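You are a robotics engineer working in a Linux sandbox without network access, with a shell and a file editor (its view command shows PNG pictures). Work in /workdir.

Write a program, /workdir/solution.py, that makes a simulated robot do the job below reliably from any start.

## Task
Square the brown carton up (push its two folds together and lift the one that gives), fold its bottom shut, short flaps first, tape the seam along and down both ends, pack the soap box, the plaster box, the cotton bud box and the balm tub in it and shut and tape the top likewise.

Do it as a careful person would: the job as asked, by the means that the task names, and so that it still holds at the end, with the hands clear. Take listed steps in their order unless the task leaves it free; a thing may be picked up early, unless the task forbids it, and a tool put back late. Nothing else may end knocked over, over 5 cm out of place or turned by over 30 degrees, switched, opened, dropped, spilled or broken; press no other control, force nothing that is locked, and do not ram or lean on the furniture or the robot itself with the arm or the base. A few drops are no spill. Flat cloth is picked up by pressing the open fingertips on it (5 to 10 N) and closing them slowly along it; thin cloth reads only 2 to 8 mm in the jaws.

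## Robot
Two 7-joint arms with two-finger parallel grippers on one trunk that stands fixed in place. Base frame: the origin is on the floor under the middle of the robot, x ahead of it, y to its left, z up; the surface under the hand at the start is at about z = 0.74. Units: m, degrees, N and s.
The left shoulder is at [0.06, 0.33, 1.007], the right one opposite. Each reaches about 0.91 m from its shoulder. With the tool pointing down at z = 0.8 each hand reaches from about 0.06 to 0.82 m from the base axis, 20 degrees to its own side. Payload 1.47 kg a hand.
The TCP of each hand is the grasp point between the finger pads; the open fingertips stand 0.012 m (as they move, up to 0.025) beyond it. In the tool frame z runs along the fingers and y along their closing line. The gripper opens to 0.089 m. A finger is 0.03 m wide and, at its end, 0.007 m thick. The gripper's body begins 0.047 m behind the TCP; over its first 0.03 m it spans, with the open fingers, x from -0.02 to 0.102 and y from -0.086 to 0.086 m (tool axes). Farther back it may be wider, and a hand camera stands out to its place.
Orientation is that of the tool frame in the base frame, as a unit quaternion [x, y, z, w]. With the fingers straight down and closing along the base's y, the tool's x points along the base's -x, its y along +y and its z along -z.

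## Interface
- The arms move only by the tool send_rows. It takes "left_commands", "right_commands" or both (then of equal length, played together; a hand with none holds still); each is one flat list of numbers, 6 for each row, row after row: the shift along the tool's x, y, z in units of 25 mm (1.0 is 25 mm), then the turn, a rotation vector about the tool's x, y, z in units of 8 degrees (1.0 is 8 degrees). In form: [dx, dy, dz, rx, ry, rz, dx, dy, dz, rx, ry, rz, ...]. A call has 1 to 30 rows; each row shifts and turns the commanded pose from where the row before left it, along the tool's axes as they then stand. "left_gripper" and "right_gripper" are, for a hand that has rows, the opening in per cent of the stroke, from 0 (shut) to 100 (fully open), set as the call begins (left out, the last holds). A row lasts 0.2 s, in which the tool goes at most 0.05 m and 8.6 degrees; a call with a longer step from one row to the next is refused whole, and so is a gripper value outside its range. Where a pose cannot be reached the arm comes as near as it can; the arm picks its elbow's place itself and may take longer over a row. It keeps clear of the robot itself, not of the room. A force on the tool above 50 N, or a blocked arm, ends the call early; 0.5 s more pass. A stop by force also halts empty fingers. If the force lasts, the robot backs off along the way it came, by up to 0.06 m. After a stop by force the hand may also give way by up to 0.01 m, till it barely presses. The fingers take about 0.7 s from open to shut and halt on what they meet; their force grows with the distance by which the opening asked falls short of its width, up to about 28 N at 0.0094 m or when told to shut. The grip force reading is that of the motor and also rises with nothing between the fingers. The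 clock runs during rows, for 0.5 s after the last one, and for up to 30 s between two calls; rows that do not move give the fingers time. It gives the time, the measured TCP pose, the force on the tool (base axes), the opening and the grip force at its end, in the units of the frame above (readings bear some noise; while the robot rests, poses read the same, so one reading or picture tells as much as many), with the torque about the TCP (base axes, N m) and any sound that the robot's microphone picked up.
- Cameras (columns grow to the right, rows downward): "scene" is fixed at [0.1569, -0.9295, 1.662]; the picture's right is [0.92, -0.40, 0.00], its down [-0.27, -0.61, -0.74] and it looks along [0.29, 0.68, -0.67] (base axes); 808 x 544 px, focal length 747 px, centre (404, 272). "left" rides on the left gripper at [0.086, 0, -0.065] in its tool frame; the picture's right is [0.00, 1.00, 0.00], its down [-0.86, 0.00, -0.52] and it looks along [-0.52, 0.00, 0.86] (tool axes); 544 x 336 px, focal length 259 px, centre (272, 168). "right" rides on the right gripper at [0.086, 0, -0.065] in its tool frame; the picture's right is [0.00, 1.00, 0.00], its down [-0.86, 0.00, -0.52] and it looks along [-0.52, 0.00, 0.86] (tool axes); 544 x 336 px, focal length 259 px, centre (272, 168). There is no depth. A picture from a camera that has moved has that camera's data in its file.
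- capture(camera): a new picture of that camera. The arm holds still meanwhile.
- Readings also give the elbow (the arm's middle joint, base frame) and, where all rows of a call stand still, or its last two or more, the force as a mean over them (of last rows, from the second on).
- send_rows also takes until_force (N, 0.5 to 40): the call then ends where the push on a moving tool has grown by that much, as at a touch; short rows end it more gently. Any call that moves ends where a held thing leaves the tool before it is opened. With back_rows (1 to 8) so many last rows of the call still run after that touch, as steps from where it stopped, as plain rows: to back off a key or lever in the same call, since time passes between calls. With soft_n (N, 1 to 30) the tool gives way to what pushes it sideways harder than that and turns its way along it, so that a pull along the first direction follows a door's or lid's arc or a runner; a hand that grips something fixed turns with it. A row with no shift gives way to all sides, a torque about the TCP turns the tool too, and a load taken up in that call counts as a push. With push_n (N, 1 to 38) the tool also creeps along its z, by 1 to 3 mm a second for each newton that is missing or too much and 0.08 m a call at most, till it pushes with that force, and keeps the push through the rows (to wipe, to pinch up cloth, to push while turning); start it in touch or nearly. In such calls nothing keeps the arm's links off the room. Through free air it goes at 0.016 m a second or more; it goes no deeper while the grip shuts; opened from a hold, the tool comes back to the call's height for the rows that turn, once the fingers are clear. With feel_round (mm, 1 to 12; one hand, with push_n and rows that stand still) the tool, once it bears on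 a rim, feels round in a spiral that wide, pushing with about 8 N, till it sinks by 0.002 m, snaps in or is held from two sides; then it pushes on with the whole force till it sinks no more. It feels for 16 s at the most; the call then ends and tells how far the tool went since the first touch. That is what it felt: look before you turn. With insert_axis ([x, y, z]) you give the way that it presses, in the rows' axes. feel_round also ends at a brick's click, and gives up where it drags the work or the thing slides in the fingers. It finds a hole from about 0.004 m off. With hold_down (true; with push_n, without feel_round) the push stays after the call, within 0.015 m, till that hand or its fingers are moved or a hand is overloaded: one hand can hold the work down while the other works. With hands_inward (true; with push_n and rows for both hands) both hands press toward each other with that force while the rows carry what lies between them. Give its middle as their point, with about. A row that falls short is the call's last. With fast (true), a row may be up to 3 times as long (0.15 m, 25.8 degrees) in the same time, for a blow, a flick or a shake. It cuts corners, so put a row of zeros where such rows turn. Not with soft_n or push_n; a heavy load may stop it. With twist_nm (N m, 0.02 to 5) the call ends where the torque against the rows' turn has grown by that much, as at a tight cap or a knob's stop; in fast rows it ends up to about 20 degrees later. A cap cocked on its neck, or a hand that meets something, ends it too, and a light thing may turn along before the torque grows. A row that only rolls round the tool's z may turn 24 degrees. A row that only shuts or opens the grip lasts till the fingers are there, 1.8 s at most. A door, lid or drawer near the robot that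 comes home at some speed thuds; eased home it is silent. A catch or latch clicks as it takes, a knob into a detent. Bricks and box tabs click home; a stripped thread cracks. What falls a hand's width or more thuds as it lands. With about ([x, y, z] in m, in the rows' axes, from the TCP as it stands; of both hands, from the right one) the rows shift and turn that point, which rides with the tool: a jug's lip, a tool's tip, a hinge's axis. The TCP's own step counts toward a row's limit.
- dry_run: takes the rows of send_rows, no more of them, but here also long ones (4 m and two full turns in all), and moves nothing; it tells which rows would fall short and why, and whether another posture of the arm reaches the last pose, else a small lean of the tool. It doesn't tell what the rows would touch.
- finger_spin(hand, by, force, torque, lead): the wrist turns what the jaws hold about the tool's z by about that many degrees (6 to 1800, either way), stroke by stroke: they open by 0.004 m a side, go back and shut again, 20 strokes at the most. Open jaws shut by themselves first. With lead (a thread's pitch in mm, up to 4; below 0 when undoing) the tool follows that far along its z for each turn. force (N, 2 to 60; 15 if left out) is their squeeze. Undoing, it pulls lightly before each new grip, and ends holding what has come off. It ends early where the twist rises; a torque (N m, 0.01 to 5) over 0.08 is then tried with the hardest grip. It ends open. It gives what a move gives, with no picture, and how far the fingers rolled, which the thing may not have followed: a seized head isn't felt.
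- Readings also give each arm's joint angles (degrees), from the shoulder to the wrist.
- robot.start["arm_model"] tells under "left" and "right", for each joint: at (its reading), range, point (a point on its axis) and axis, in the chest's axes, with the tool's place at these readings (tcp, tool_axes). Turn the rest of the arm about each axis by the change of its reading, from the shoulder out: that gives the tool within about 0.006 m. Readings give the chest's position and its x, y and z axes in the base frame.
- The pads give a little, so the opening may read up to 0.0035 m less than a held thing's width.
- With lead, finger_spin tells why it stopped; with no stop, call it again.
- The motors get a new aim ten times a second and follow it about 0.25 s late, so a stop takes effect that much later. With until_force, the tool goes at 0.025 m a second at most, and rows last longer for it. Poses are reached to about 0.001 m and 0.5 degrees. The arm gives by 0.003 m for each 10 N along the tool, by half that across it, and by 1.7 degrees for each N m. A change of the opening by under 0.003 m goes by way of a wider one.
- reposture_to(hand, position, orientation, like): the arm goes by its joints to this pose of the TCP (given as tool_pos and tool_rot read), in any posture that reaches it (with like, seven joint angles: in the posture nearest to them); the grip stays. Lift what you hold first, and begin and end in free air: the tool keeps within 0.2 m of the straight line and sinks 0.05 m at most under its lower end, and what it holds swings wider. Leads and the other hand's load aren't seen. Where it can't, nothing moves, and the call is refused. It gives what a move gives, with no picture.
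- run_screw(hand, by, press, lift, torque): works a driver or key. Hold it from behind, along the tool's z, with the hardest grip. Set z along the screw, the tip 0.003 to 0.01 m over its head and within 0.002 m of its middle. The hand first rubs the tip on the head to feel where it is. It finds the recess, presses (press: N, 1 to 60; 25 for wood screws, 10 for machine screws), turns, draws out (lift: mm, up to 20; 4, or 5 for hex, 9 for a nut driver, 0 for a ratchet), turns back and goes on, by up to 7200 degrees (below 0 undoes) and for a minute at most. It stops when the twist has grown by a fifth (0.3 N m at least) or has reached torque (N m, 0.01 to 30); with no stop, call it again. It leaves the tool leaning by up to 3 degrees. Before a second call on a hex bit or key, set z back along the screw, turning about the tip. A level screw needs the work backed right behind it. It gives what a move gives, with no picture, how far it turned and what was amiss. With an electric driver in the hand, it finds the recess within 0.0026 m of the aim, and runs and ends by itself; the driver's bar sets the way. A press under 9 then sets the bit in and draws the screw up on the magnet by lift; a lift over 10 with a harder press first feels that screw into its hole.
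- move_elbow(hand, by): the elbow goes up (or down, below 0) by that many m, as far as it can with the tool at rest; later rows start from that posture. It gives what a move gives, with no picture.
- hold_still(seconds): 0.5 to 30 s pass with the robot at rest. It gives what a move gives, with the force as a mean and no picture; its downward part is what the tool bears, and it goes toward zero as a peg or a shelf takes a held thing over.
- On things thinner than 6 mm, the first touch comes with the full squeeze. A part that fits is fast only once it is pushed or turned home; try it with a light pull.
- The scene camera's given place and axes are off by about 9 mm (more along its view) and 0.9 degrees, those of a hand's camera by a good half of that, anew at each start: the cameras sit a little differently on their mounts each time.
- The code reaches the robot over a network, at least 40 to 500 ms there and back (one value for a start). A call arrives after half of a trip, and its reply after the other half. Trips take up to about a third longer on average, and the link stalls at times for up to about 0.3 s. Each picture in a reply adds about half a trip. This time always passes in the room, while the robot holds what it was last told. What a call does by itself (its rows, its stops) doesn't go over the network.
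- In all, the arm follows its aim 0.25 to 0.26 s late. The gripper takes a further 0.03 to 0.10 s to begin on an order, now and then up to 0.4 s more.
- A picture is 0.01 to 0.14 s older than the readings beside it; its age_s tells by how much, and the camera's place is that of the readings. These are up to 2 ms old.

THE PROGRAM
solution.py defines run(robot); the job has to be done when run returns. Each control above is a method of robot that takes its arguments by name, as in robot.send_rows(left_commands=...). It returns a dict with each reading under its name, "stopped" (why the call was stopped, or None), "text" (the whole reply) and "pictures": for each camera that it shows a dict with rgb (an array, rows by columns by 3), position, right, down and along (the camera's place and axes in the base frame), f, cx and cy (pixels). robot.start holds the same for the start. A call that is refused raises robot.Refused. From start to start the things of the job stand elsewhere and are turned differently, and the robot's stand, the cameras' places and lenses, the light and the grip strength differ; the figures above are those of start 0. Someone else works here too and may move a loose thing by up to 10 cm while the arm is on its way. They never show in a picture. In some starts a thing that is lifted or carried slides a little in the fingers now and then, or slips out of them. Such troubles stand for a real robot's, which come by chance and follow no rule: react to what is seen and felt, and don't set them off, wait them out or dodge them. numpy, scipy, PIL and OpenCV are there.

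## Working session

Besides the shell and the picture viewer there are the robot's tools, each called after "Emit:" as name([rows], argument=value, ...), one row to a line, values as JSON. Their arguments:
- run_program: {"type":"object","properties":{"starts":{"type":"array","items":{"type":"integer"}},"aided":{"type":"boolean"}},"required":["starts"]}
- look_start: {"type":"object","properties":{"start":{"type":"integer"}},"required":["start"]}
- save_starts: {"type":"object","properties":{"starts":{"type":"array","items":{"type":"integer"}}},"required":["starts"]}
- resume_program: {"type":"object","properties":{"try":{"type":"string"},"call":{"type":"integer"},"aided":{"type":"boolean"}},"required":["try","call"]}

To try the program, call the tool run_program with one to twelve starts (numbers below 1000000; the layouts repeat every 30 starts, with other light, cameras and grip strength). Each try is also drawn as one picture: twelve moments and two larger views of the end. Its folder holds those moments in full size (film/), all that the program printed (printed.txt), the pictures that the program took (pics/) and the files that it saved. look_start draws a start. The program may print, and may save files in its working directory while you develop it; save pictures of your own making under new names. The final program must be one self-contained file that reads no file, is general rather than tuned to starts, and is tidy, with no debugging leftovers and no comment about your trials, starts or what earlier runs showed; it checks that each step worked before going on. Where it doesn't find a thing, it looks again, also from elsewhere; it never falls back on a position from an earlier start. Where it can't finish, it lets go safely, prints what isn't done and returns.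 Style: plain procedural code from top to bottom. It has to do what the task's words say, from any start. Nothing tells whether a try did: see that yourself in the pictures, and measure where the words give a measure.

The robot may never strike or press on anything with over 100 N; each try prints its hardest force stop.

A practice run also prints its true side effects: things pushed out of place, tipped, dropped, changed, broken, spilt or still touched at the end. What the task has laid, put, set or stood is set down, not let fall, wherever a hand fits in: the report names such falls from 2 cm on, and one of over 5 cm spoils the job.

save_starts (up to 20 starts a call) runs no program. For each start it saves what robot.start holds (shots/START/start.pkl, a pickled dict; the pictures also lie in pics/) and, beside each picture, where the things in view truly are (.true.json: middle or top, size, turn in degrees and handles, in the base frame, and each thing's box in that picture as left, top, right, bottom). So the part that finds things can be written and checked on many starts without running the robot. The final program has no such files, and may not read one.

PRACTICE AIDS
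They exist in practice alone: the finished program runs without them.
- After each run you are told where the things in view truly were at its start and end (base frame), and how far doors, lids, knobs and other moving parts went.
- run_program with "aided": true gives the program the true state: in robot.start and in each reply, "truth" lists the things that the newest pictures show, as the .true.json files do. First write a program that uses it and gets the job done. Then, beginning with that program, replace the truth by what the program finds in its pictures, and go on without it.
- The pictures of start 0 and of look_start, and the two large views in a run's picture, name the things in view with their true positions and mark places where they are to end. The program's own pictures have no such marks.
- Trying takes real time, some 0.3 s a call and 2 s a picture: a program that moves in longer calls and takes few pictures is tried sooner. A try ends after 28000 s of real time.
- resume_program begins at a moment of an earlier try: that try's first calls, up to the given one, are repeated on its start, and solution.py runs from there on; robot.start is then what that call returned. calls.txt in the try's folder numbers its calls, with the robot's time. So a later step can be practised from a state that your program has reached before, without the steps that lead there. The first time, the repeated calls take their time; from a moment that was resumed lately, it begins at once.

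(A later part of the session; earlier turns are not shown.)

```bash
cd /workdir; ls; wc -l src/*.py; cat src/a_base.py
```

```text
__pycache__
dev
old
pics
runs
shots
solution.py
src
start0
tmp
  283 src/a_base.py
  296 src/b_see.py
   42 src/b_truth.py
  627 src/c_steps.py
 1248 total
"""Square a flat carton, shut and tape its bottom, pack four goods in it, shut and tape its top.

Lengths are in metres and angles in degrees. A pose is (position, 3 x 3 axes) of a TCP. A carton's
own level axes are u (along its length, to the left) and v (across it, away from the robot).
"""
import re
from contextlib import suppress
from itertools import product

import cv2
import numpy as np
from scipy.optimize import least_squares
from scipy.spatial.transform import Rotation

X, Y, Z = np.eye(3)
HANDS = ("left", "right")
SIDES = {"left": 1, "right": -1}
TABLE = 0.74

# The gripper, in tool axes.
STROKE = 0.089
TIP = 0.0243
CAMERA_AT = np.array([0.086, 0.0, -0.065])
CAMERA_AXES = np.array([[0, -0.8565, -0.5163], [1, 0, 0], [0, -0.5163, 0.8565]])
# Wrist joint angles that pick an arm's posture.
CAMERA_FAR, CAMERA_OUT, CAMERA_UP, FROM_NEAR = (0, 70, 0), (20, 60, 90), (75, 55, -145), (-70, 20, 90)

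# The carton: half its outer length, width and shut height, and the height of its middle by stance.
HALF_L, HALF_W, HALF_H, FLAP = 0.113, 0.0785, 0.0525, 0.075
STANCES = {"lying": 0, "bottom up": 90, "upright": -90}
MIDDLE = {"lying": 0.0785, "bottom up": 0.126, "upright": 0.0525}

# The tape gun, in its own axes: x from handle to nose, z up as it lies.
ROLLER, ROLLER_R = np.array([0.142, -0.0505, 0.0]), 0.012
GUN_HUB = np.array([0.0368, 0.0095, 0.0])
GUN_NOSE = np.array([0.152, -0.019, -0.029])
GUN_GRIP = np.array([-0.095, -0.017, -0.006])
# The ways that it can rest on the table: which way is up in its axes, and the height of its origin.
GUN_STANCES = {"flat": ((0, 0, 1), 0.029), "upside down": ((0, 0, -1), 0.028), "roll up": ((0.12, 0.99, 0), 0.045),
               "nose up": ((0.36, -0.93, 0), 0.0495), "handle up": ((-0.77, -0.64, 0), 0.088)}
GUN_MASS_AT = np.array([0.035, 0.0, 0.0])

# The goods: width, length and height.
GOODS = {"soap box": (0.052, 0.082, 0.030), "plaster box": (0.050, 0.075, 0.026),
         "cotton bud box": (0.050, 0.085, 0.034), "balm tub": (0.052, 0.052, 0.033)}
TRAY_TOP = TABLE + 0.006

# Colours as a hue, its tolerance and the least saturation, in the plane of log(red / green) and log(blue / green).
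COLOURS = {"card": (-47, 23, 0.16), "tape": (-52, 20, 0.3), "red": (0, 24, 0.3), "soap box": (-81, 11, 0.25),
           "plaster box": (0, 20, 0.3), "cotton bud box": (135, 28, 0.26), "balm tub": (-150, 28, 0.2)}

S = {}


class Trouble(Exception):
    """A step did not go as it should."""


# ---------------------------------------------------------------- geometry

def sin(a):
    return np.sin(np.radians(a))


def cos(a):
    return np.cos(np.radians(a))


def norm(v):
    return float(np.linalg.norm(v))


def unit(v):
    return np.asarray(v, float) / norm(v)


def turn(axis, angle):
    x, y, z = unit(axis)
    k = np.array([[0, -z, y], [z, 0, -x], [-y, x, 0]])
    return np.eye(3) + sin(angle) * k + (1 - cos(angle)) * k @ k


def rotvec(axes):
    return Rotation.from_matrix(axes).as_rotvec()


def tool_axes(z, x):
    z = unit(z)
    x = unit(x - z * (x @ z))
    return np.column_stack([x, np.cross(z, x), z])


def tip_length(width):
    return float(np.interp(width, [0, 0.0127, 0.036, 0.0623, STROKE], [TIP, 0.0251, 0.0246, 0.0208, 0.0123]))


def place(point, axes, offset):
    """The pose that brings a point of the tool (offset) to a point in the room."""
    return point - axes @ np.asarray(offset, float), axes


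def shifted(pose, by):
    return pose[0] + by, pose[1]


def camera_pose(target, along, distance, down):
    """The pose from which a hand's camera looks at the target, with its picture's down as given."""
    view = tool_axes(along, down)
    camera = np.column_stack([-view[:, 1], view[:, 0], view[:, 2]])
    return place(target - view[:, 2] * distance, Rotation.from_matrix(camera @ CAMERA_AXES.T).as_matrix(), CAMERA_AT)


# ---------------------------------------------------------------- arm model

def forward(hand, joints):
    """The TCP's position and axes, the Jacobian and the elbow at these joint angles."""
    model, chest = S["robot"].start["arm_model"][hand], np.array(S["robot"].start["chest position"])
    axes, shift, points, hinges = np.eye(3), np.zeros(3), [], []
    for axis, point, rest, angle in zip(model["axis"], model["point"], model["at"], joints):
        point = chest + point
        points.append(axes @ point + shift)
        hinges.append(axes @ unit(axis))
        step = turn(axis, angle - rest)
        shift, axes = shift + axes @ (point - step @ point), axes @ step
    tcp, hinges = axes @ (chest + model["tcp"]) + shift, np.array(hinges)
    jacobian = np.vstack([np.cross(hinges, tcp - points).T, 0.3 * hinges.T])
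    return tcp, Rotation.from_matrix(axes @ np.array(model["tool_axes"]).T).as_matrix(), jacobian, points[3]


def solve(hand, pose, joints):
    limits = np.array(S["robot"].start["arm_model"][hand]["range"])
    for _ in range(80):
        tcp, axes, jacobian, _ = forward(hand, joints)
        error = np.r_[pose[0] - tcp, 0.3 * rotvec(pose[1] @ axes.T)]
        if norm(error) < 2e-4:
            return joints
        step = jacobian.T @ np.linalg.solve(jacobian @ jacobian.T + 1e-4 * np.eye(6), error)
        joints = np.clip(joints + np.degrees(step * min(1, 0.3 / np.abs(step).max())), limits[:, 0] + 3, limits[:, 1] - 3)
    raise Trouble("a pose is out of the %s arm's reach" % hand)


def posture(hand, pose, wrist):
    """Joint angles for a pose, with the wrist near the given angles and the elbow high."""
    limits = np.array(S["robot"].start["arm_model"][hand]["range"])

    def cost(q):
        return 0.02 * (((2 * q - limits.sum(1)) / (limits[:, 1] - limits[:, 0])) ** 8).sum() - forward(hand, q)[3][2]

    joints = solve(hand, pose, np.array([25, 15, 0, 120, *wrist], float))
    for _ in range(60):
        free = np.linalg.svd(forward(hand, joints)[2])[2][-1]
        slope = cost(joints + free) - cost(joints - free)
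        if abs(slope) < 2e-5:
            break
        joints = solve(hand, pose, joints - free * np.clip(slope * 4000, -6, 6))
    return joints


# ---------------------------------------------------------------- moving

def reading(hand, name):
    return np.array(S["now"][hand + "_" + name], float)


def measured(hand):
    return reading(hand, "tool_pos"), Rotation.from_quat(reading(hand, "tool_rot")).as_matrix()


def between(a, b, count):
    spin = rotvec(a[1].T @ b[1])
    return [(a[0] + (b[0] - a[0]) * k, a[1] @ Rotation.from_rotvec(spin * k).as_matrix())
            for k in np.linspace(0, 1, count + 1)[1:]]


def commands(start, path):
    rows = []
    for a, b in zip([start] + path, path):
        rows += [*(a[1].T @ (b[0] - a[0]) / 0.025), *(np.degrees(rotvec(a[1].T @ b[1])) / 8)]
    return [float(x) for x in rows]


def note(reply):
    S["now"] = reply
    for line in re.findall(r"heard:(.*)", reply["text"]):
        S["heard"] += re.findall(r"[a-z]+", line)


def play(paths, widths=None, **options):
    """Run the hands along their lists of poses. Returns False where a touch ended the move."""
    count = len(next(iter(paths.values())))
    while count:
        call = dict(options)
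        before = {hand: measured(hand) for hand in HANDS}
        for hand, path in paths.items():
            call[hand + "_commands"] = commands(S[hand], path[:30])
            S[hand] = path[:30][-1]
            if widths and hand in widths:
                call[hand + "_gripper"] = float(np.clip(100 * widths[hand] / STROKE, 0, 100))
        note(S["robot"].send_rows(**call))
        stopped, short = S["now"]["stopped"], "out of reach" in S["now"]["text"]
        if stopped or short:
            for hand in HANDS:
                if hand in paths:
                    S[hand] = measured(hand)
                elif stopped and "measured one" in stopped:
                    # A stop also takes the push off a hand that stands still.
                    note(S["robot"].send_rows(**{hand + "_commands": commands(before[hand], between(before[hand], S[hand], 2))}))
        for hand, least in list(S["holding"].items()):
            if reading(hand, "width") < least:
                del S["holding"][hand]
                raise Trouble("a thing slipped out of the %s hand" % hand)
        if short:
            raise Trouble("a pose is out of reach")
        if stopped and "as was asked" in stopped:
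            return False
        if stopped and "left the tool" not in stopped:
            raise Trouble("the arm met something")
        if stopped:
            # Fingers that merely lift off a surface stop the call too: go on from where the hands are.
            row = int(re.search(r"row (\d+)", stopped).group(1)) - 1
            paths = {hand: between(S[hand], path[min(row, count - 1)], 3) + path[row + 1:] for hand, path in paths.items()}
        else:
            paths = {hand: path[30:] for hand, path in paths.items()}
        count = len(next(iter(paths.values())))
    return True


def go(targets, step=0.04, spin=8.0, rows=1, widths=None, **options):
    """Move the hands straight to their poses, by at most step and spin a row."""
    for hand, (position, axes) in targets.items():
        rows = max(rows, norm(position - S[hand][0]) / step, np.degrees(norm(rotvec(S[hand][1].T @ axes))) / spin)
    return play({hand: between(S[hand], pose, int(np.ceil(rows))) for hand, pose in targets.items()}, widths, **options)


def sweep(poses_at, values, widths=None, **options):
    """Move through poses_at(value), one row for each value."""
    stations = [poses_at(value) for value in values]
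    return play({hand: [poses[hand] for poses in stations] for hand in stations[0]}, widths, **options)


def span(a, b, step):
    return np.linspace(a, b, int(abs(b - a) / step) + 2)[1:]


def shift(hand, by, **options):
    return go({hand: shifted(S[hand], by)}, **options)


def grip(hand, width):
    go({hand: S[hand]}, rows=4, widths={hand: width})


def wait(seconds):
    note(S["robot"].hold_still(seconds=seconds))


def swing(hand, pose, wrist):
    """Take an empty hand through free air to a pose, in the posture that the wrist angles pick."""
    start, goal = reading(hand, "joint angles"), posture(hand, pose, wrist)
    for k in np.linspace(0, 1, int(np.abs(goal - start).max() / 70) + 2)[1:]:
        joints = start + (goal - start) * k
        position, axes = pose if k == 1 else forward(hand, joints)[:2]
        note(S["robot"].reposture_to(hand=hand, position=position.tolist(), like=joints.tolist(),
                                     orientation=Rotation.from_matrix(axes).as_quat().tolist()))
        if S["now"]["stopped"]:
            S[hand] = measured(hand)
            raise Trouble("the arm met something")
        S[hand] = (position, axes)


def rise(hands=HANDS, height=1.0):
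    """Lift the hands straight up to a height where they clear all things on the table."""
    low = {hand: shifted(S[hand], Z * (height - S[hand][0][2])) for hand in hands if S[hand][0][2] < height - 0.005}
    if low:
        go(low, step=0.03)


def touch(targets, force=8, **options):
    """Move where nothing should be in the way, and stop where something is."""
    if not go(targets, until_force=force, **options):
        raise Trouble("a hand met something on its way")
```

```bash
cd /workdir; cat src/b_see.py
```

```text
# ---------------------------------------------------------------- shapes
# A shape is a list of convex parts, each an array of its corners.

def slab(origin, *edges):
    return origin + np.array(list(product((0, 1), repeat=3))) @ np.array(edges)


def drum(middle, radius, half):
    ring = middle + radius * np.column_stack([cos(np.arange(0, 360, 15)), sin(np.arange(0, 360, 15)), np.zeros(24)])
    return np.vstack([ring - Z * half, ring + Z * half])


def carton_shape(box):
    """The four walls, then the bottom's and the top's flaps, each in the order left, right, front, back."""
    u, angle = box["u"], box["angle"]
    roll = turn(u, STANCES[box["stance"]])
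    up, back = roll @ box["v"], roll @ Z
    across, left = sin(angle) * back - cos(angle) * u, sin(angle) * u + cos(angle) * back
    walls = [(0.11 * u, 0.075 * across, left, 0.047), (-0.11 * u, 0.075 * across, -left, 0.047),
             (-0.075 * across, 0.11 * u, -back, 0.051), (0.075 * across, 0.11 * u, back, 0.051)]
    parts = [slab(box["mid"] + at - half - 0.0505 * up, 2 * half, 0.101 * up, 0.003 * out) for at, half, out, _ in walls]
    for end, flaps in ((-up, box["bottom"]), (up, box["top"])):
        for (at, half, out, hinge), fold in zip(walls, flaps):
            half, face = half - 0.004 * unit(half), cos(fold) * out + sin(fold) * end
            corner = box["mid"] + at + hinge * end + 0.0015 * (out - face) - half
            parts.append(slab(corner, 2 * half, FLAP * (cos(fold) * end - sin(fold) * out), 0.003 * face))
    return parts


def gun_shape(gun, names):
    """The named parts of the tape gun."""
    if "gun parts" not in S:
        handle = [slab([-0.1525, -0.0275, -0.0155] + 0.003 * (1 - e), *np.diag([0.129, 0.021, 0.031] - 0.006 * (1 - e))) for e in np.eye(3)]
        S["gun parts"] = {"handle": np.vstack(handle), "roll": drum(GUN_HUB, 0.054, 0.025), "roller": drum(ROLLER, ROLLER_R, 0.028),
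                          "hub": drum(GUN_HUB + 0.025 * Z, 0.0375, 0)}
    return [gun[0] + S["gun parts"][name] @ gun[1].T for name in names]


def good_shape(name, good):
    size = np.array(GOODS[name])
    part = drum(np.zeros(3), size[0] / 2, size[2] / 2) if name == "balm tub" else slab(-size / 2, *np.diag(size))
    return [good[0] + part @ good[1].T]


def nudge_pose(pose, by):
    return pose[0] + by[:3], Rotation.from_rotvec(np.radians(by[3:])).as_matrix() @ pose[1]


def upper_end(box):
    return "top" if box["stance"] == "upright" else "bottom"


def nudge_box(box, by):
    """The carton shifted and turned on the table, with its walls and upper flaps bent a little."""
    u, angle, end = turn(Z, by[2]) @ box["u"], box["angle"] + by[3] * sin(box["angle"]), upper_end(box)
    height = 0.004 + 0.075 * sin(angle) if box["stance"] == "lying" else MIDDLE[box["stance"]]
    mid = np.array([box["mid"][0] + by[0], box["mid"][1] + by[1], TABLE + height])
    return {**box, "mid": mid, "u": u, "v": np.cross(u, Z), "angle": angle, end: box[end] + by[4:8]}


# ---------------------------------------------------------------- pictures

def photo(hand):
    """A view from a hand's camera: its place, and its colours against the white of the table."""
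    picture = S["robot"].capture(camera=hand)["pictures"][hand]
    light = np.log(cv2.GaussianBlur(picture["rgb"].astype(np.float32), (0, 0), 0.7) + 4)
    tint, bright = light[..., ::2] - light[..., 1:2], light.mean(2)
    tint -= S["white"].setdefault(hand, np.median(tint[bright > np.percentile(bright, 60)], 0))
    shade = np.percentile(bright, 90) - bright
    return {"hand": hand, "position": np.array(picture["position"]), "axes": np.column_stack([picture["right"], picture["down"], picture["along"]]),
            "f": picture["f"], "centre": np.array([picture["cx"], picture["cy"]]) - 0.5, "tint": tint,
            "hue": np.degrees(np.arctan2(tint[..., 1], tint[..., 0])), "saturation": np.linalg.norm(tint, axis=2),
            "shade": shade, "black": (shade > 0.95) & (np.linalg.norm(tint, axis=2) < 0.2)}


def coloured(view, name):
    hue, tolerance, least = COLOURS[name]
    return (np.abs((view["hue"] - hue + 180) % 360 - 180) < tolerance) & (view["saturation"] > least)


def evidence(own, unknown=False):
    """For each pixel: 1 where it has the thing's colour, -1 where it has not, 0 where something may hide the thing."""
    return np.where(own, 1, np.where(unknown, 0, -1)).astype(np.float32)


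def camera(view):
    """A view's true place and axes, with the error of the camera's mount taken out."""
    offset, axes = nudge_pose((0, np.eye(3)), S["mount"][view["hand"]])
    return view["position"] + view["axes"] @ offset, view["axes"] @ axes


def project(view, points):
    position, axes = camera(view)
    local = (points - position) @ axes
    return view["centre"] + view["f"] * local[:, :2] / np.maximum(local[:, 2:], 0.02)


def blobs(view, mask, height):
    """Where the largest patches of a mask lie in the room, if they are at this height."""
    position, axes = camera(view)
    _, _, stats, middles = cv2.connectedComponentsWithStats(mask.astype(np.uint8))
    rays = [axes @ [*(middles[k] - view["centre"]) / view["f"], 1] for k in 1 + np.argsort(-stats[1:, 4])[:4] if stats[k, 4] > 25]
    return [position + ray * (height - position[2]) / ray[2] for ray in rays if ray[2] < -0.2]


def silhouette(view, parts):
    mask = np.zeros(view["hue"].shape, np.uint8)
    for pixels in np.split(project(view, np.vstack(parts)), np.cumsum([len(part) for part in parts[:-1]])):
        cv2.fillConvexPoly(mask, cv2.convexHull(np.int32(16 * pixels)), 1, shift=4)
    return mask > 0


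def outline(view, parts):
    """Points on a shape's outline in a view, as weights of the shape's corners, and the outline's normals there."""
    corners = np.vstack(parts)
    pixels, firsts = project(view, corners), np.cumsum([0] + [len(part) for part in parts])
    hulls = [a + cv2.convexHull(np.float32(pixels[a:b]), returnPoints=False)[:, 0] for a, b in zip(firsts, firsts[1:])]
    a, b = np.concatenate(hulls), np.concatenate([np.roll(hull, -1) for hull in hulls])
    length = np.linalg.norm(pixels[b] - pixels[a], axis=1) + 1e-9
    normals = (pixels[b] - pixels[a])[:, ::-1] * [1, -1] / length[:, None]
    counts = np.minimum(np.ceil(length / 5), 120).astype(int)
    edge = np.repeat(np.arange(len(a)), counts)
    share = np.concatenate([(np.arange(count) + 0.5) / count for count in counts])[:, None]
    weights = np.eye(len(corners))[a[edge]] * (1 - share) + np.eye(len(corners))[b[edge]] * share
    at = project(view, weights @ corners)
    keep = (length[edge] > 1.5) & np.all((at > 3) & (at < 2 * view["centre"] - 3), 1)
    for step in (0.3, 3.0):
        beyond = (at + step * normals[edge]) @ normals.T - (pixels[a] * normals).sum(1)
        keep &= np.maximum.reduceat(beyond, np.cumsum([0] + [len(hull) for hull in hulls[:-1]]), axis=1).min(1) > 0
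    return weights[keep], normals[edge][keep]


def edges(field, at, normals, reach):
    """How far along each normal the thing's colour ends (NaN: nowhere near), and whether the place is in plain sight."""
    steps = np.arange(-reach - 3, reach + 4)
    grid = np.float32(at[:, None] + steps[:, None] * normals[:, None])
    windows = np.lib.stride_tricks.sliding_window_view(cv2.remap(field, grid[..., 0], grid[..., 1], cv2.INTER_LINEAR), 7, 1)
    inside, outside = windows[..., :3].mean(2), windows[..., 4:].mean(2)
    score = np.where((inside > 0.6) & (outside < -0.6), inside - outside - 0.5 * np.abs(steps[3:-3]) / reach, 0)
    best, rows = score.argmax(1), np.arange(len(at))
    offsets = np.where(score[rows, best] > 0, steps[3:-3][best] + windows[rows, best, 1:6].sum(1) / 2, np.nan)
    return offsets, (windows[:, reach] != 0).all(1)


def fit(sights, nudge, guess, spread):
    """Nudge a guess, by about the spread, till its outlines lie on the edges that the pictures show.

    A sight is a view, the evidence in it and a function that gives the shape for a guess.
    Returns the fitted guess and its merit: the points of the outline that agree, times their share of those in plain sight."""
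    spread, moved = np.array(spread, float), np.zeros(len(spread))

    def misses(moved):
        state = nudge(guess, moved * spread)
        return np.concatenate([((project(view, weights @ np.vstack(shape(state))) - target) * normals).sum(1)
                               for view, shape, weights, normals, target in marks] + [np.zeros(0)])

    for reach in (24, 14, 8, 5, 4, 4):
        marks, plain, state = [], 0, nudge(guess, moved * spread)
        for view, field, shape in sights:
            weights, normals = outline(view, shape(state))
            if len(weights):
                at = project(view, weights @ np.vstack(shape(state)))
                offsets, visible = edges(field, at, normals, reach)
                found = np.isfinite(offsets)
                marks.append((view, shape, weights[found], normals[found], (at + offsets[:, None] * normals)[found]))
                plain += (found | visible).sum()
        miss, step = misses(moved), np.zeros(len(spread))
        slopes = np.column_stack([misses(moved + 0.01 * d) - miss for d in np.eye(len(spread))]) / 0.01
        for _ in range(6):
            weighted = slopes.T / (reach ** 2 + 9 * (miss + slopes @ step) ** 2)
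            step = -np.linalg.solve(weighted @ slopes + np.eye(len(spread)), weighted @ miss + moved)
        moved += step
    agree = int((np.abs(misses(moved)) < 2).sum())
    return nudge(guess, moved * spread), agree ** 2 / max(plain, 1)


def locate(sights, nudge, guesses, spread, least):
    """Fit the first guess and those that cover most of the thing's colour. Returns the best fit, or None where it does not convince."""
    if not guesses:
        return None
    ranked = sorted(guesses[1:], key=lambda guess: -sum(field[silhouette(view, shape(guess))].sum() for view, field, shape in sights))
    best = max((fit(sights, nudge, guess, spread) for guess in guesses[:1] + ranked[:5]), key=lambda result: result[1])
    found, merit = fit(sights, nudge, best[0], spread)
    S['q']=round(merit)
    return found if merit >= least else None


# ---------------------------------------------------------------- finding things

def carton_sights(views):
    return [(view, evidence(coloured(view, "card"), np.any([view["black"]] + [coloured(view, name) for name in GOODS], 0)), carton_shape)
            for view in views]


def carton_in(views, boxes, reach=0.12):
    """The carton as one of the boxes, shifted by up to the reach."""
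    steps = np.arange(-reach, reach + 0.001, 0.03)
    guesses = [nudge_box(box, np.r_[x, y, yaw, np.zeros(5)]) for box, x, y, yaw in product(boxes, steps, steps, (-25, 0, 25))]
    return locate(carton_sights(views), nudge_box, boxes + guesses, [0.02, 0.02, 10, 5, 4, 4, 4, 4], 42 * len(views))


def see_carton(hands, others=()):
    """Look at the carton. The others are further ways that it may be by now."""
    views = [photo(hand) for hand in hands]
    box = carton_in(views, [S["box"]] + [nudge_box({**S["box"], **other}, np.zeros(8)) for other in others])
    if box is None:
        raise Trouble("the carton is not where it should be")
    S["box"], S["views"] = box, views
    return box


def calibrate(views, box):
    """Fit the carton and the mounts of both cameras together. Returns the carton, or None where the views disagree."""
    def nudge(guess, by):
        S["mount"] = {"left": by[8:14], "right": by[14:]}
        return nudge_box(guess, by)

    for _ in range(2):
        box, merit = fit(carton_sights(views), nudge, box, [0.02, 0.02, 10, 5, 4, 4, 4, 4] + 2 * (3 * [0.005] + 3 * [0.6]))
    S['q']=round(merit)
    return box if merit > 60 * len(views) else None


def taped(view, box):
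    """Whether the tape's track differs from the card beside it, down the end wall that faces the camera and along the near half of the seam."""
    end = SIDES[view["hand"]] * box["u"]
    spots = [(HALF_L * end - Z * depth, 0.055) for depth in (0.012, 0.022, 0.032)] + [(s * end, 0.035) for s in (0.1, 0.075, 0.05, 0.025)]
    across, tint = np.outer([-0.013, -0.007, 0.007, 0.013, -0.046, -0.038, 0.038, 0.046], box["v"]), cv2.blur(view["tint"], (3, 3))
    S['q']=[]
    for spot, least in spots:
        pixels = np.float32(project(view, box["mid"] + Z * HALF_H + spot + across))
        tints = cv2.remap(tint, pixels[:, :1], pixels[:, 1:], cv2.INTER_LINEAR, borderMode=cv2.BORDER_REPLICATE)[:, 0]
        S['q'].append(round(100*norm(tints[:4].mean(0) - tints[4:].mean(0))))
        if norm(tints[:4].mean(0) - tints[4:].mean(0)) < least:
            return False
    return True


def gun_in(view, guesses):
    """The tape gun near one of the guesses."""
    red, black = coloured(view, "red"), view["black"]
    sights = [(view, evidence(red, black), lambda gun: gun_shape(gun, ["handle", "hub"] if gun[1][2, 2] > 0.9 else ["handle"])),
              (view, evidence(red | coloured(view, "card"), black), lambda gun: gun_shape(gun, ["handle", "roll"]))]
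    return locate(sights, nudge_pose, guesses, [0.02, 0.02, 0.002, 1.5, 1.5, 15], 50)


def gun_guesses(view):
    """All the ways that the gun could rest with its hub or handle on a red patch."""
    guesses = []
    for (up, height), part in product(GUN_STANCES.values(), (GUN_HUB, GUN_GRIP)):
        axes = tool_axes(up, X).T
        for spot, yaw in product(blobs(view, coloured(view, "red"), TABLE + height + axes[2] @ part), range(0, 360, 20)):
            guesses.append((spot - turn(Z, yaw) @ axes @ part, turn(Z, yaw) @ axes))
    return guesses


def held(seat):
    """The gun's pose in tool axes, for the place of its grip and three angles."""
    axes = turn(Z, seat[4]) @ turn(X, seat[5]) @ turn(Y, -seat[3]) @ np.diag([1.0, -1, -1])
    return seat[:3] - axes @ GUN_GRIP, axes


def see_held_gun():
    """Find how the gun sits in the right hand's fingers. Returns whether it was seen."""
    view, hand = photo("right"), measured("right")
    red, tape, black = coloured(view, "red"), coloured(view, "tape"), view["black"]

    def sight(field, *names):
        return view, field, lambda seat: gun_shape((hand[0] + hand[1] @ held(seat)[0], hand[1] @ held(seat)[1]), names)

    # The roll's face mirrors the room at this angle, so its rim is told by its shade and not by its colour.
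    sights = [sight(evidence(red, black), "handle"), sight(evidence(tape, black | red), "roll"), sight(evidence(black, tape | red), "roller"),
              sight(evidence(tape | red | (view["shade"] > 0.45)), "handle", "roll")]
    guesses = [np.array([x, 0, z, tilt, 0, 0]) for x, z, tilt in product((-0.018, -0.008, 0.002), (0.015, 0.03, 0.045), range(72, 115, 4))]
    seat = locate(sights, np.add, guesses, [0.008, 0.001, 0.008, 5, 1, 0.7], 25)
    if seat is not None:
        S["held"] = held(seat)
    return seat is not None


def good_in(view, name, floor):
    """One of the goods, resting on any of its faces at about the floor's height."""
    mask = cv2.morphologyEx(coloured(view, name).astype(np.uint8), cv2.MORPH_CLOSE, np.ones((3, 3)))
    for contour in cv2.findContours(mask, cv2.RETR_EXTERNAL, cv2.CHAIN_APPROX_SIMPLE)[0]:
        cv2.fillConvexPoly(mask, cv2.convexHull(contour), 1)
    fingers = view["black"] & (np.arange(len(mask)) > 190)[:, None]
    own = (mask > 0) & ~fingers
    guesses = [(spot, turn(Z, yaw) @ axes) for axes in (np.eye(3), turn(Y, 90), turn(X, 90)) for yaw in range(0, 180, 20)
               for spot in blobs(view, own, floor + np.abs(axes[2]) @ GOODS[name] / 2)]
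    sights = [(view, evidence(own, fingers), lambda good: good_shape(name, good))]
    return locate(sights, nudge_pose, guesses, [0.02, 0.02, 0.003, 1, 1, 15], 14)
```

```bash
cd /workdir; sed -n 1,330p src/c_steps.py
```

```text
# ---------------------------------------------------------------- the carton

def approach_carton(poses_at, wrist=None, widths=None, others=()):
    """Bring the hands to poses over the carton and look, till the carton stays where it was seen."""
    for _ in range(4):
        box = S["box"]
        if wrist:
            rise()
            for hand, pose in poses_at(box).items():
                swing(hand, shifted(pose, Z * max(0, 1.0 - pose[0][2])), wrist)
        go(poses_at(box), rows=4, widths=widths)
        wrist, seen = None, see_carton(poses_at(box), others)
        if norm(seen["mid"] - box["mid"]) < 0.025 and seen["u"] @ box["u"] > cos(8):
            return seen
    raise Trouble("the carton does not stay in its place")


def look_down(hand, x, y, height=0.45, lean=0):
    """A view of a place on the table from high above, with the fingers open."""
    rise([hand])
    swing(hand, camera_pose(np.array([x, y, TABLE]), turn(Y, lean) @ -Z, height, -X), CAMERA_FAR)
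    grip(hand, STROKE)
    return photo(hand)


def survey():
    """Find the flat carton, learn from it how the cameras sit, and pick the place to work at."""
    for x in (0.47, 0.56, 0.42):
        S["mount"] = {hand: np.zeros(6) for hand in HANDS}
        views = [look_down("right", x, -0.17), look_down("left", x, 0.26)]
        flat = {"u": Y, "v": X, "angle": 2.0, "stance": "lying", "bottom": np.zeros(4), "top": np.zeros(4)}
        box = carton_in(views[:1], [{**flat, "mid": spot} for spot in blobs(views[0], coloured(views[0], "card"), TABLE + 0.007)], 0.03)
        if box:
            go({hand: camera_pose(box["mid"] + 0.17 * side * Y, -Z, 0.38, turn(Z, -70 * side) @ -X) for hand, side in SIDES.items()})
            box = calibrate(views + [photo(hand) for hand in HANDS], box)
        if box:
            x, y = front_wall(box)[:2]
            S.update(box=box, work=np.array([max(0.405, x - 0.087), max(-0.135, y - 0.155), TABLE]), free_to=x + 0.17)
            S["home"] = (np.array([x + 0.08, y - 0.40, TABLE]), np.eye(3))
            S["gun at"] = S["home"][0]
            return
    raise Trouble("the flat carton is not to be seen")


def front_wall(box):
    """The middle of the wall that a lying carton rests on, at the table's height."""
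    point = box["mid"] + box["u"] * 0.075 * cos(box["angle"])
    return np.array([point[0], point[1], TABLE])


def pressed_together(u, least):
    return min(side * reading(hand, "contact_force") @ u for hand, side in SIDES.items()) > least


def square_up():
    """Push the two folds together, lift the right one, and bend the walls past square so that they spring back to it."""
    gap = 0.030

    def left_edge(box, s, lean):
        axes = tool_axes(-sin(lean) * box["u"] - cos(lean) * Z, box["v"])
        return place(front_wall(box) + s * box["u"] + Z * (0.0003 + 0.014 * sin(lean)), axes, [0, 0.007, TIP])

    def right_edge(box, s, height, lean):
        axes = tool_axes(sin(lean) * box["u"] - cos(lean) * Z, box["v"])
        return place(front_wall(box) + s * box["u"] + Z * height, axes, [0, gap / 2, tip_length(gap)])

    def outside(box, margin, lift=0.0):
        start = box["angle"] if box["angle"] > 10 else 2
        return {"left": shifted(left_edge(box, 0.11 + margin, 10), Z * lift),
                "right": right_edge(box, -0.11 - 0.15 * cos(start) - margin, 0.008 + 0.15 * (sin(start) - sin(2)) + lift, 20)}

    box = approach_carton(lambda b: outside(b, 0.014, 0.07), CAMERA_FAR, {"left": 0, "right": gap})
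    u, start = box["u"], box["angle"] if box["angle"] > 10 else 2
    touch(outside(box, 0.014, 0.004))
    go(outside(box, 0.014), rows=2)
    squeeze = np.interp(start, [0, 10, 30, 80], [0.017, 0.017, 0.006, 0.002])
    go(outside(box, -squeeze), rows=10)
    if start < 10 and not pressed_together(u, 5):
        raise Trouble("the fingertips did not get the folds")
    (left, left_axes), (right, right_axes) = measured("left"), measured("right")
    left_fold = (left + left_axes @ [0, 0.007, TIP] - front_wall(box)) @ u
    hinge = (right + right_axes @ [0, gap / 2, tip_length(gap)] - front_wall(box)) @ u + 0.15 * cos(start)

    def opening(angle):
        slide = 0.04 * (angle - start) / (90 - start)
        push = np.interp(angle, [0, 10, 30, 80], [0.018, 0.018, 0.006, 0.002])
        sag = np.interp(angle, [0, 20, 60, 80], [0, 0, 0.005, 0.007])
        return {"left": left_edge(box, left_fold - slide - push, np.interp(angle, [20, 70], [10, 25])),
                "right": right_edge(box, hinge - slide + (push - 0.15) * cos(angle), 0.008 + 0.15 * (sin(angle) - sin(2)) - sag, 20)}

    def top_edge(angle, sag=None, lean=0):
        sag = np.interp(angle, [85, 110, 125], [0.005, 0.003, 0.001]) if sag is None else sag
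        return {"right": right_edge(box, hinge - 0.04 - 0.15 * cos(angle), 0.0065 + 0.15 * sin(angle) - sag, lean)}

    angles = np.r_[span(2, 15, 1.3), span(15, 80, 2.6)]
    sweep(opening, angles[angles > min(start, 79)])
    go({"left": shifted(S["left"], u * 0.002), **top_edge(86, 0.010, 10)}, rows=6)
    go({"left": shifted(S["left"], u * 0.003), **top_edge(92, 0.007, 2)}, rows=6)
    shift("left", u * 0.012 + Z * 0.004, rows=3)
    shift("left", u * 0.02 + Z * 0.06)
    shift("left", u * 0.10 + Z * 0.12)
    sweep(top_edge, span(92, 135, 3))
    wait(22)
    sweep(top_edge, span(135, 105, 3))
    go(top_edge(100, -0.02), rows=4)
    shift("right", -u * 0.10 + Z * 0.10)
    S["box"] = {**box, "mid": front_wall(box) - u * 0.04 + Z * MIDDLE["lying"], "angle": 90.0}
    box = approach_carton(over_ends, CAMERA_UP, others=[{"angle": angle} for angle in (2.0, 35.0, 65.0)])
    if abs(box["angle"] - 90) > 8:
        raise Trouble("the carton is not square")


def at_ends(point, u, tilt, reach):
    """Both hands with their fingertips on the end walls, reach from the point, swung by tilt about u."""
    down = turn(u, tilt) @ -Z
    return {hand: place(point + side * reach * u, tool_axes(-side * cos(38) * u + sin(38) * down, -down), [0.015, 0, tip_length(0.056)])
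            for hand, side in SIDES.items()}


def over_ends(box):
    return at_ends(np.array([box["mid"][0], box["mid"][1], 0.97]), box["u"], 0, 0.20)


def quarter_turn(tilt, end_tilt, stance):
    """Press the carton between the hands, turn it about its length and set it down at the place of work."""
    x, y = S["work"][:2]
    spot = np.array({"bottom up": (x, y, TABLE), "lying": (x - 0.02, y + 0.04, TABLE), "upright": (x, -0.085, TABLE)}[stance])
    above = 0.03 if stance == "upright" else 0.0
    box = approach_carton(over_ends, CAMERA_UP, dict.fromkeys(HANDS, 0.052))
    if box["stance"] == stance:
        return
    u, hold = box["u"], box["mid"] + Z * above
    rest = spot + Z * MIDDLE[stance] + turn(Y, end_tilt - tilt) @ Z * above

    def carried(k, lift):
        point = hold + (rest - hold) * k
        point[2] = TABLE + (hold[2] - TABLE) * cos(90 * k) + (rest[2] - TABLE) * sin(90 * k) + lift
        return at_ends(point, unit(u + (Y - u) * k), tilt + (end_tilt - tilt) * k, 0.107)

    touch(at_ends(hold + Z * 0.04, u, tilt, 0.15))
    touch(at_ends(hold, u, tilt, 0.128))
    go(carried(0, 0), step=0.004)
    if not pressed_together(u, 3):
        raise Trouble("the hands do not hold the carton")
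    # The fingers open a little on the way, so that one of them may lift off the wall without ending the move.
    stations = [(0, 0.008), (0, 0.016)] + [(k, 0.016) for k in span(0, 1, 0.05)] + [(1, lift) for lift in span(0.016, 0, 0.003)]
    sweep(lambda station: carried(*station), stations, dict.fromkeys(HANDS, 0.056))
    go(at_ends(rest, Y, end_tilt, 0.12), step=0.004, widths=dict.fromkeys(HANDS, 0.06))
    go(at_ends(rest + Z * 0.03, Y, end_tilt, 0.15), step=0.015)
    S["box"] = {**box, "mid": spot + Z * MIDDLE[stance], "u": Y, "v": X, "stance": stance}
    if approach_carton(over_ends, others=[{"stance": box["stance"]}])["stance"] != stance:
        raise Trouble("the carton did not come to stand " + stance)


def folds(box):
    """How far the upper flaps are folded in: left, right, front, back."""
    return box[upper_end(box)]


def folded(box, *angles):
    return {upper_end(box): np.array(angles, float)}


def fold_short_flaps():
    """Fold both short flaps in together, far enough and for long enough that they stay down."""
    def pressing(box, angle, off=0.0, lift=0.0):
        poses = {}
        for hand, side in SIDES.items():
            inward = -side * box["u"]
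            along, out = sin(angle) * inward + cos(angle) * Z, sin(angle) * Z - cos(angle) * inward
            point = box["mid"] - 0.1115 * inward + Z * (0.047 + lift) + 0.055 * along + (0.0015 + off) * out
            edge = -0.015 * np.clip((105 - angle) / 15, -1, 1)
            poses[hand] = place(point, tool_axes(sin(15) * inward - cos(15) * Z, -inward), [edge, 0, TIP])
        return poses

    def hovering(box):
        return pressing(box, 0, 0.03, 0.07)

    box = approach_carton(hovering, CAMERA_OUT, {"left": 0, "right": 0})
    if min(folds(box)[:2]) < 60:
        deepest = 138 if box["stance"] == "upright" else 142
        touch(pressing(box, 0, 0.025))
        go(pressing(box, 0), step=0.008)
        sweep(lambda angle: pressing(box, angle), np.r_[span(0, 130, 6), span(130, deepest, 3)])
        wait(30)
        sweep(lambda angle: pressing(box, angle), span(deepest, 60, 6))
        go(pressing(box, 45, lift=0.07), step=0.02)
        S["box"] = {**box, **folded(box, 86, 86, 0, 0)}
        box = approach_carton(hovering, others=[folded(box, 10, 86, 0, 0), folded(box, 86, 10, 0, 0)])
        if min(folds(box)[:2]) < 60:
            raise Trouble("a short flap does not stay down")


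def from_near(box):
    """The left hand's axes for holding the seam, leaning back out of the tape gun's way."""
    back = sin(28) * box["u"] - cos(28) * box["v"]
    return tool_axes(-sin(47) * back - cos(47) * Z, -back)


def on_seam(box, s, lift):
    """The left hand with one open fingertip on each long flap."""
    return place(box["mid"] + s * box["u"] + Z * (HALF_H + lift), from_near(box), [-0.015, 0, tip_length(0.06)])


def fold_long_flaps():
    """Fold both long flaps shut and leave the left hand holding them."""
    def pressing(box, angle, off=0.0, lift=0.0):
        u, poses = box["u"], {}
        for hand, side in SIDES.items():
            inward = side * box["v"]
            along, out = sin(angle) * inward + cos(angle) * Z, sin(angle) * Z - cos(angle) * inward
            radius = np.interp(angle, [40, 90], [0.052, 0.064 if side > 0 else 0.052])
            point = box["mid"] - 0.0765 * inward + Z * (0.051 + lift) + radius * along + (0.0015 + off) * out
            point -= u * (0.06 if side > 0 else 0.078)
            axes = from_near(box) if side > 0 else tool_axes(sin(28) * u - cos(28) * Z + sin(8) * box["v"], -u)
            poses[hand] = place(point + out * (0.015 * abs(axes[:, 0] @ out) + 0.007 * abs(axes[:, 1] @ out)), axes, [0, 0, TIP])
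        return poses

    def hovering(box):
        return pressing(box, 0, 0.02, 0.07)

    rise()
    swing("right", shifted(hovering(S["box"])["right"], Z * 0.03 - Y * 0.05), CAMERA_OUT)
    swing("left", shifted(hovering(S["box"])["left"], Z * 0.04 + Y * 0.12), FROM_NEAR)
    box = approach_carton(hovering, widths={"left": 0, "right": 0})
    u, v = box["u"], box["v"]
    touch(pressing(box, 0, 0.02))
    go(pressing(box, 0), step=0.008)
    sweep(lambda angle: pressing(box, angle), span(0, 94, 5))
    for width in (0.02, 0.04, 0.06):
        point = box["mid"] - 0.057 * u - 0.020 * v + Z * 0.056
        go({"left": place(point, from_near(box), [-0.015, width / 2 + 0.0035, tip_length(width)])}, rows=2, widths={"left": width})
    go({"left": on_seam(box, -0.031, -0.010)}, rows=3)
    shift("right", Z * 0.02, step=0.005)
    shift("right", Z * 0.09 - u * 0.09)
    S["box"] = {**box, **folded(box, 90, 90, 90, 90)}
    see_carton(["right"])
    check_hold()


def check_hold():
    """The left hand has to press on the flaps, and with both fingertips."""
    axes, force = measured("left")[1], reading("left", "contact_force")
    moment = reading("left", "moment") - np.cross(axes @ [-0.015, 0, tip_length(0.06)], force)
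    if force[2] < 6 or abs(np.cross(Z, moment) @ axes[:, 1]) > 0.025 * force[2]:
        raise Trouble("the long flaps are not held shut")


# ---------------------------------------------------------------- the tape gun

def about_nose(gun, angle, lean, lift=0.0, at=GUN_GRIP):
    """The right hand at the handle of a gun that lay on either face and is tipped up about its nose."""
    face = np.sign(gun[1][2, 2])
    axes, mirror = gun[1] * [1, face, face], [1, face, 1]
    point = gun[0] + axes @ (GUN_NOSE * mirror + turn(Y, angle) @ ((at - GUN_NOSE) * mirror)) + Z * lift
    return {"right": place(point, axes @ turn(Y, -lean) @ np.diag([face, -face, -1]), [0, 0, 0.0245])}


def level(gun):
    """The pose of a gun that lies on a face, without the tilt that a fit leaves."""
    return np.array([gun[0][0], gun[0][1], TABLE + GUN_STANCES["flat"][1]]), tool_axes(Z * gun[1][2, 2], gun[1][:, 0])


def find_gun():
    """Look for the tape gun from above: where it was last, then all round the carton."""
    x, y = S["work"][:2]
    for spot in (S["gun at"], S["home"][0], (x + 0.15, y - 0.15), (x + 0.15, y + 0.15), (x - 0.05, y + 0.2), (x - 0.05, y - 0.25)):
        view = look_down("right", min(spot[0], 0.7), spot[1], 0.42)
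        gun = gun_in(view, gun_guesses(view))
        if gun:
            S["gun at"] = gun[0]
            return gun
    raise Trouble("the tape gun is not to be seen")


def lift_gun(gun):
    """Pinch the handle lightly, tip the gun up till it hangs from the fingers, then grip it hard. Returns where it lay."""
    for _ in range(3):
        go(about_nose(gun, 0, 0, 0.2), widths={"right": 0.056})
        touch(about_nose(gun, 0, 0, 0.07))
        guess, gun = gun, gun_in(photo("right"), [gun])
        if gun is None:
            raise Trouble("the tape gun is no longer where it was")
        gun = level(gun)
        if norm(gun[0] - guess[0]) < 0.015:
            break
    touch(about_nose(gun, 0, 0, 0.04))
    touch(about_nose(gun, 0, 0), 6)
    go(about_nose(gun, 0, 0), rows=5, widths={"right": 0.0187})
    if not 0.0195 < reading("right", "width") < 0.026:
        grip("right", 0.056)
        raise Trouble("the fingers did not get the gun's handle")
    S["gun astray"] = True
    S["holding"]["right"], S["held"] = 0.012, held([0, 0, 0.028, 90 + 7 * gun[1][2, 2], 0, 0])
    sweep(lambda angle: about_nose(gun, angle, 0.52 * angle), span(0, 65, 2.5))
    grip("right", 0)
    go(about_nose(gun, 65, 0.52 * 65, 0.04), step=0.01)
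    wait(1.0)
    S["weight"], S["closed"] = reading("right", "contact_force")[2], reading("right", "width")
    return gun


def take_gun():
    gun = find_gun()
    if gun[1][2, 2] < 0.9:
        raise Trouble("the tape gun does not lie flat")
    S["home"] = level(gun)
    S["home"] = lift_gun(S["home"])
    if not see_held_gun():
        raise Trouble("the tape gun does not hang in the fingers as it should")


def return_gun():
    """Stand the gun on its nose where it lay, and lay it down with a light grip."""
    def laying(angle, lift=0.0):
        origin, axes = S["held"]
        lean = np.degrees(np.arctan2(axes[2, 0], axes[0, 0])) - 60
        # The nose slides ahead by about a centimetre as the gun goes down.
        gun = shifted(S["home"], -0.011 * S["home"][1][:, 0])
        return about_nose(gun, angle, lean * angle / 60, lift, axes.T @ ([0, 0, 0.0245] - origin))

    go(laying(60, 0.06), step=0.02, spin=5)
    see_held_gun()
    go(laying(60, 0.025), step=0.02, spin=3)
    go(laying(60, -0.006), step=0.005, until_force=3)
    sweep(laying, span(60, 3, 2.5), {"right": 0.0187})
    go(laying(0, -0.004), step=0.003, until_force=4)
    del S["holding"]["right"]
    grip("right", 0.056)
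    shift("right", Z * 0.07, step=0.02)
```

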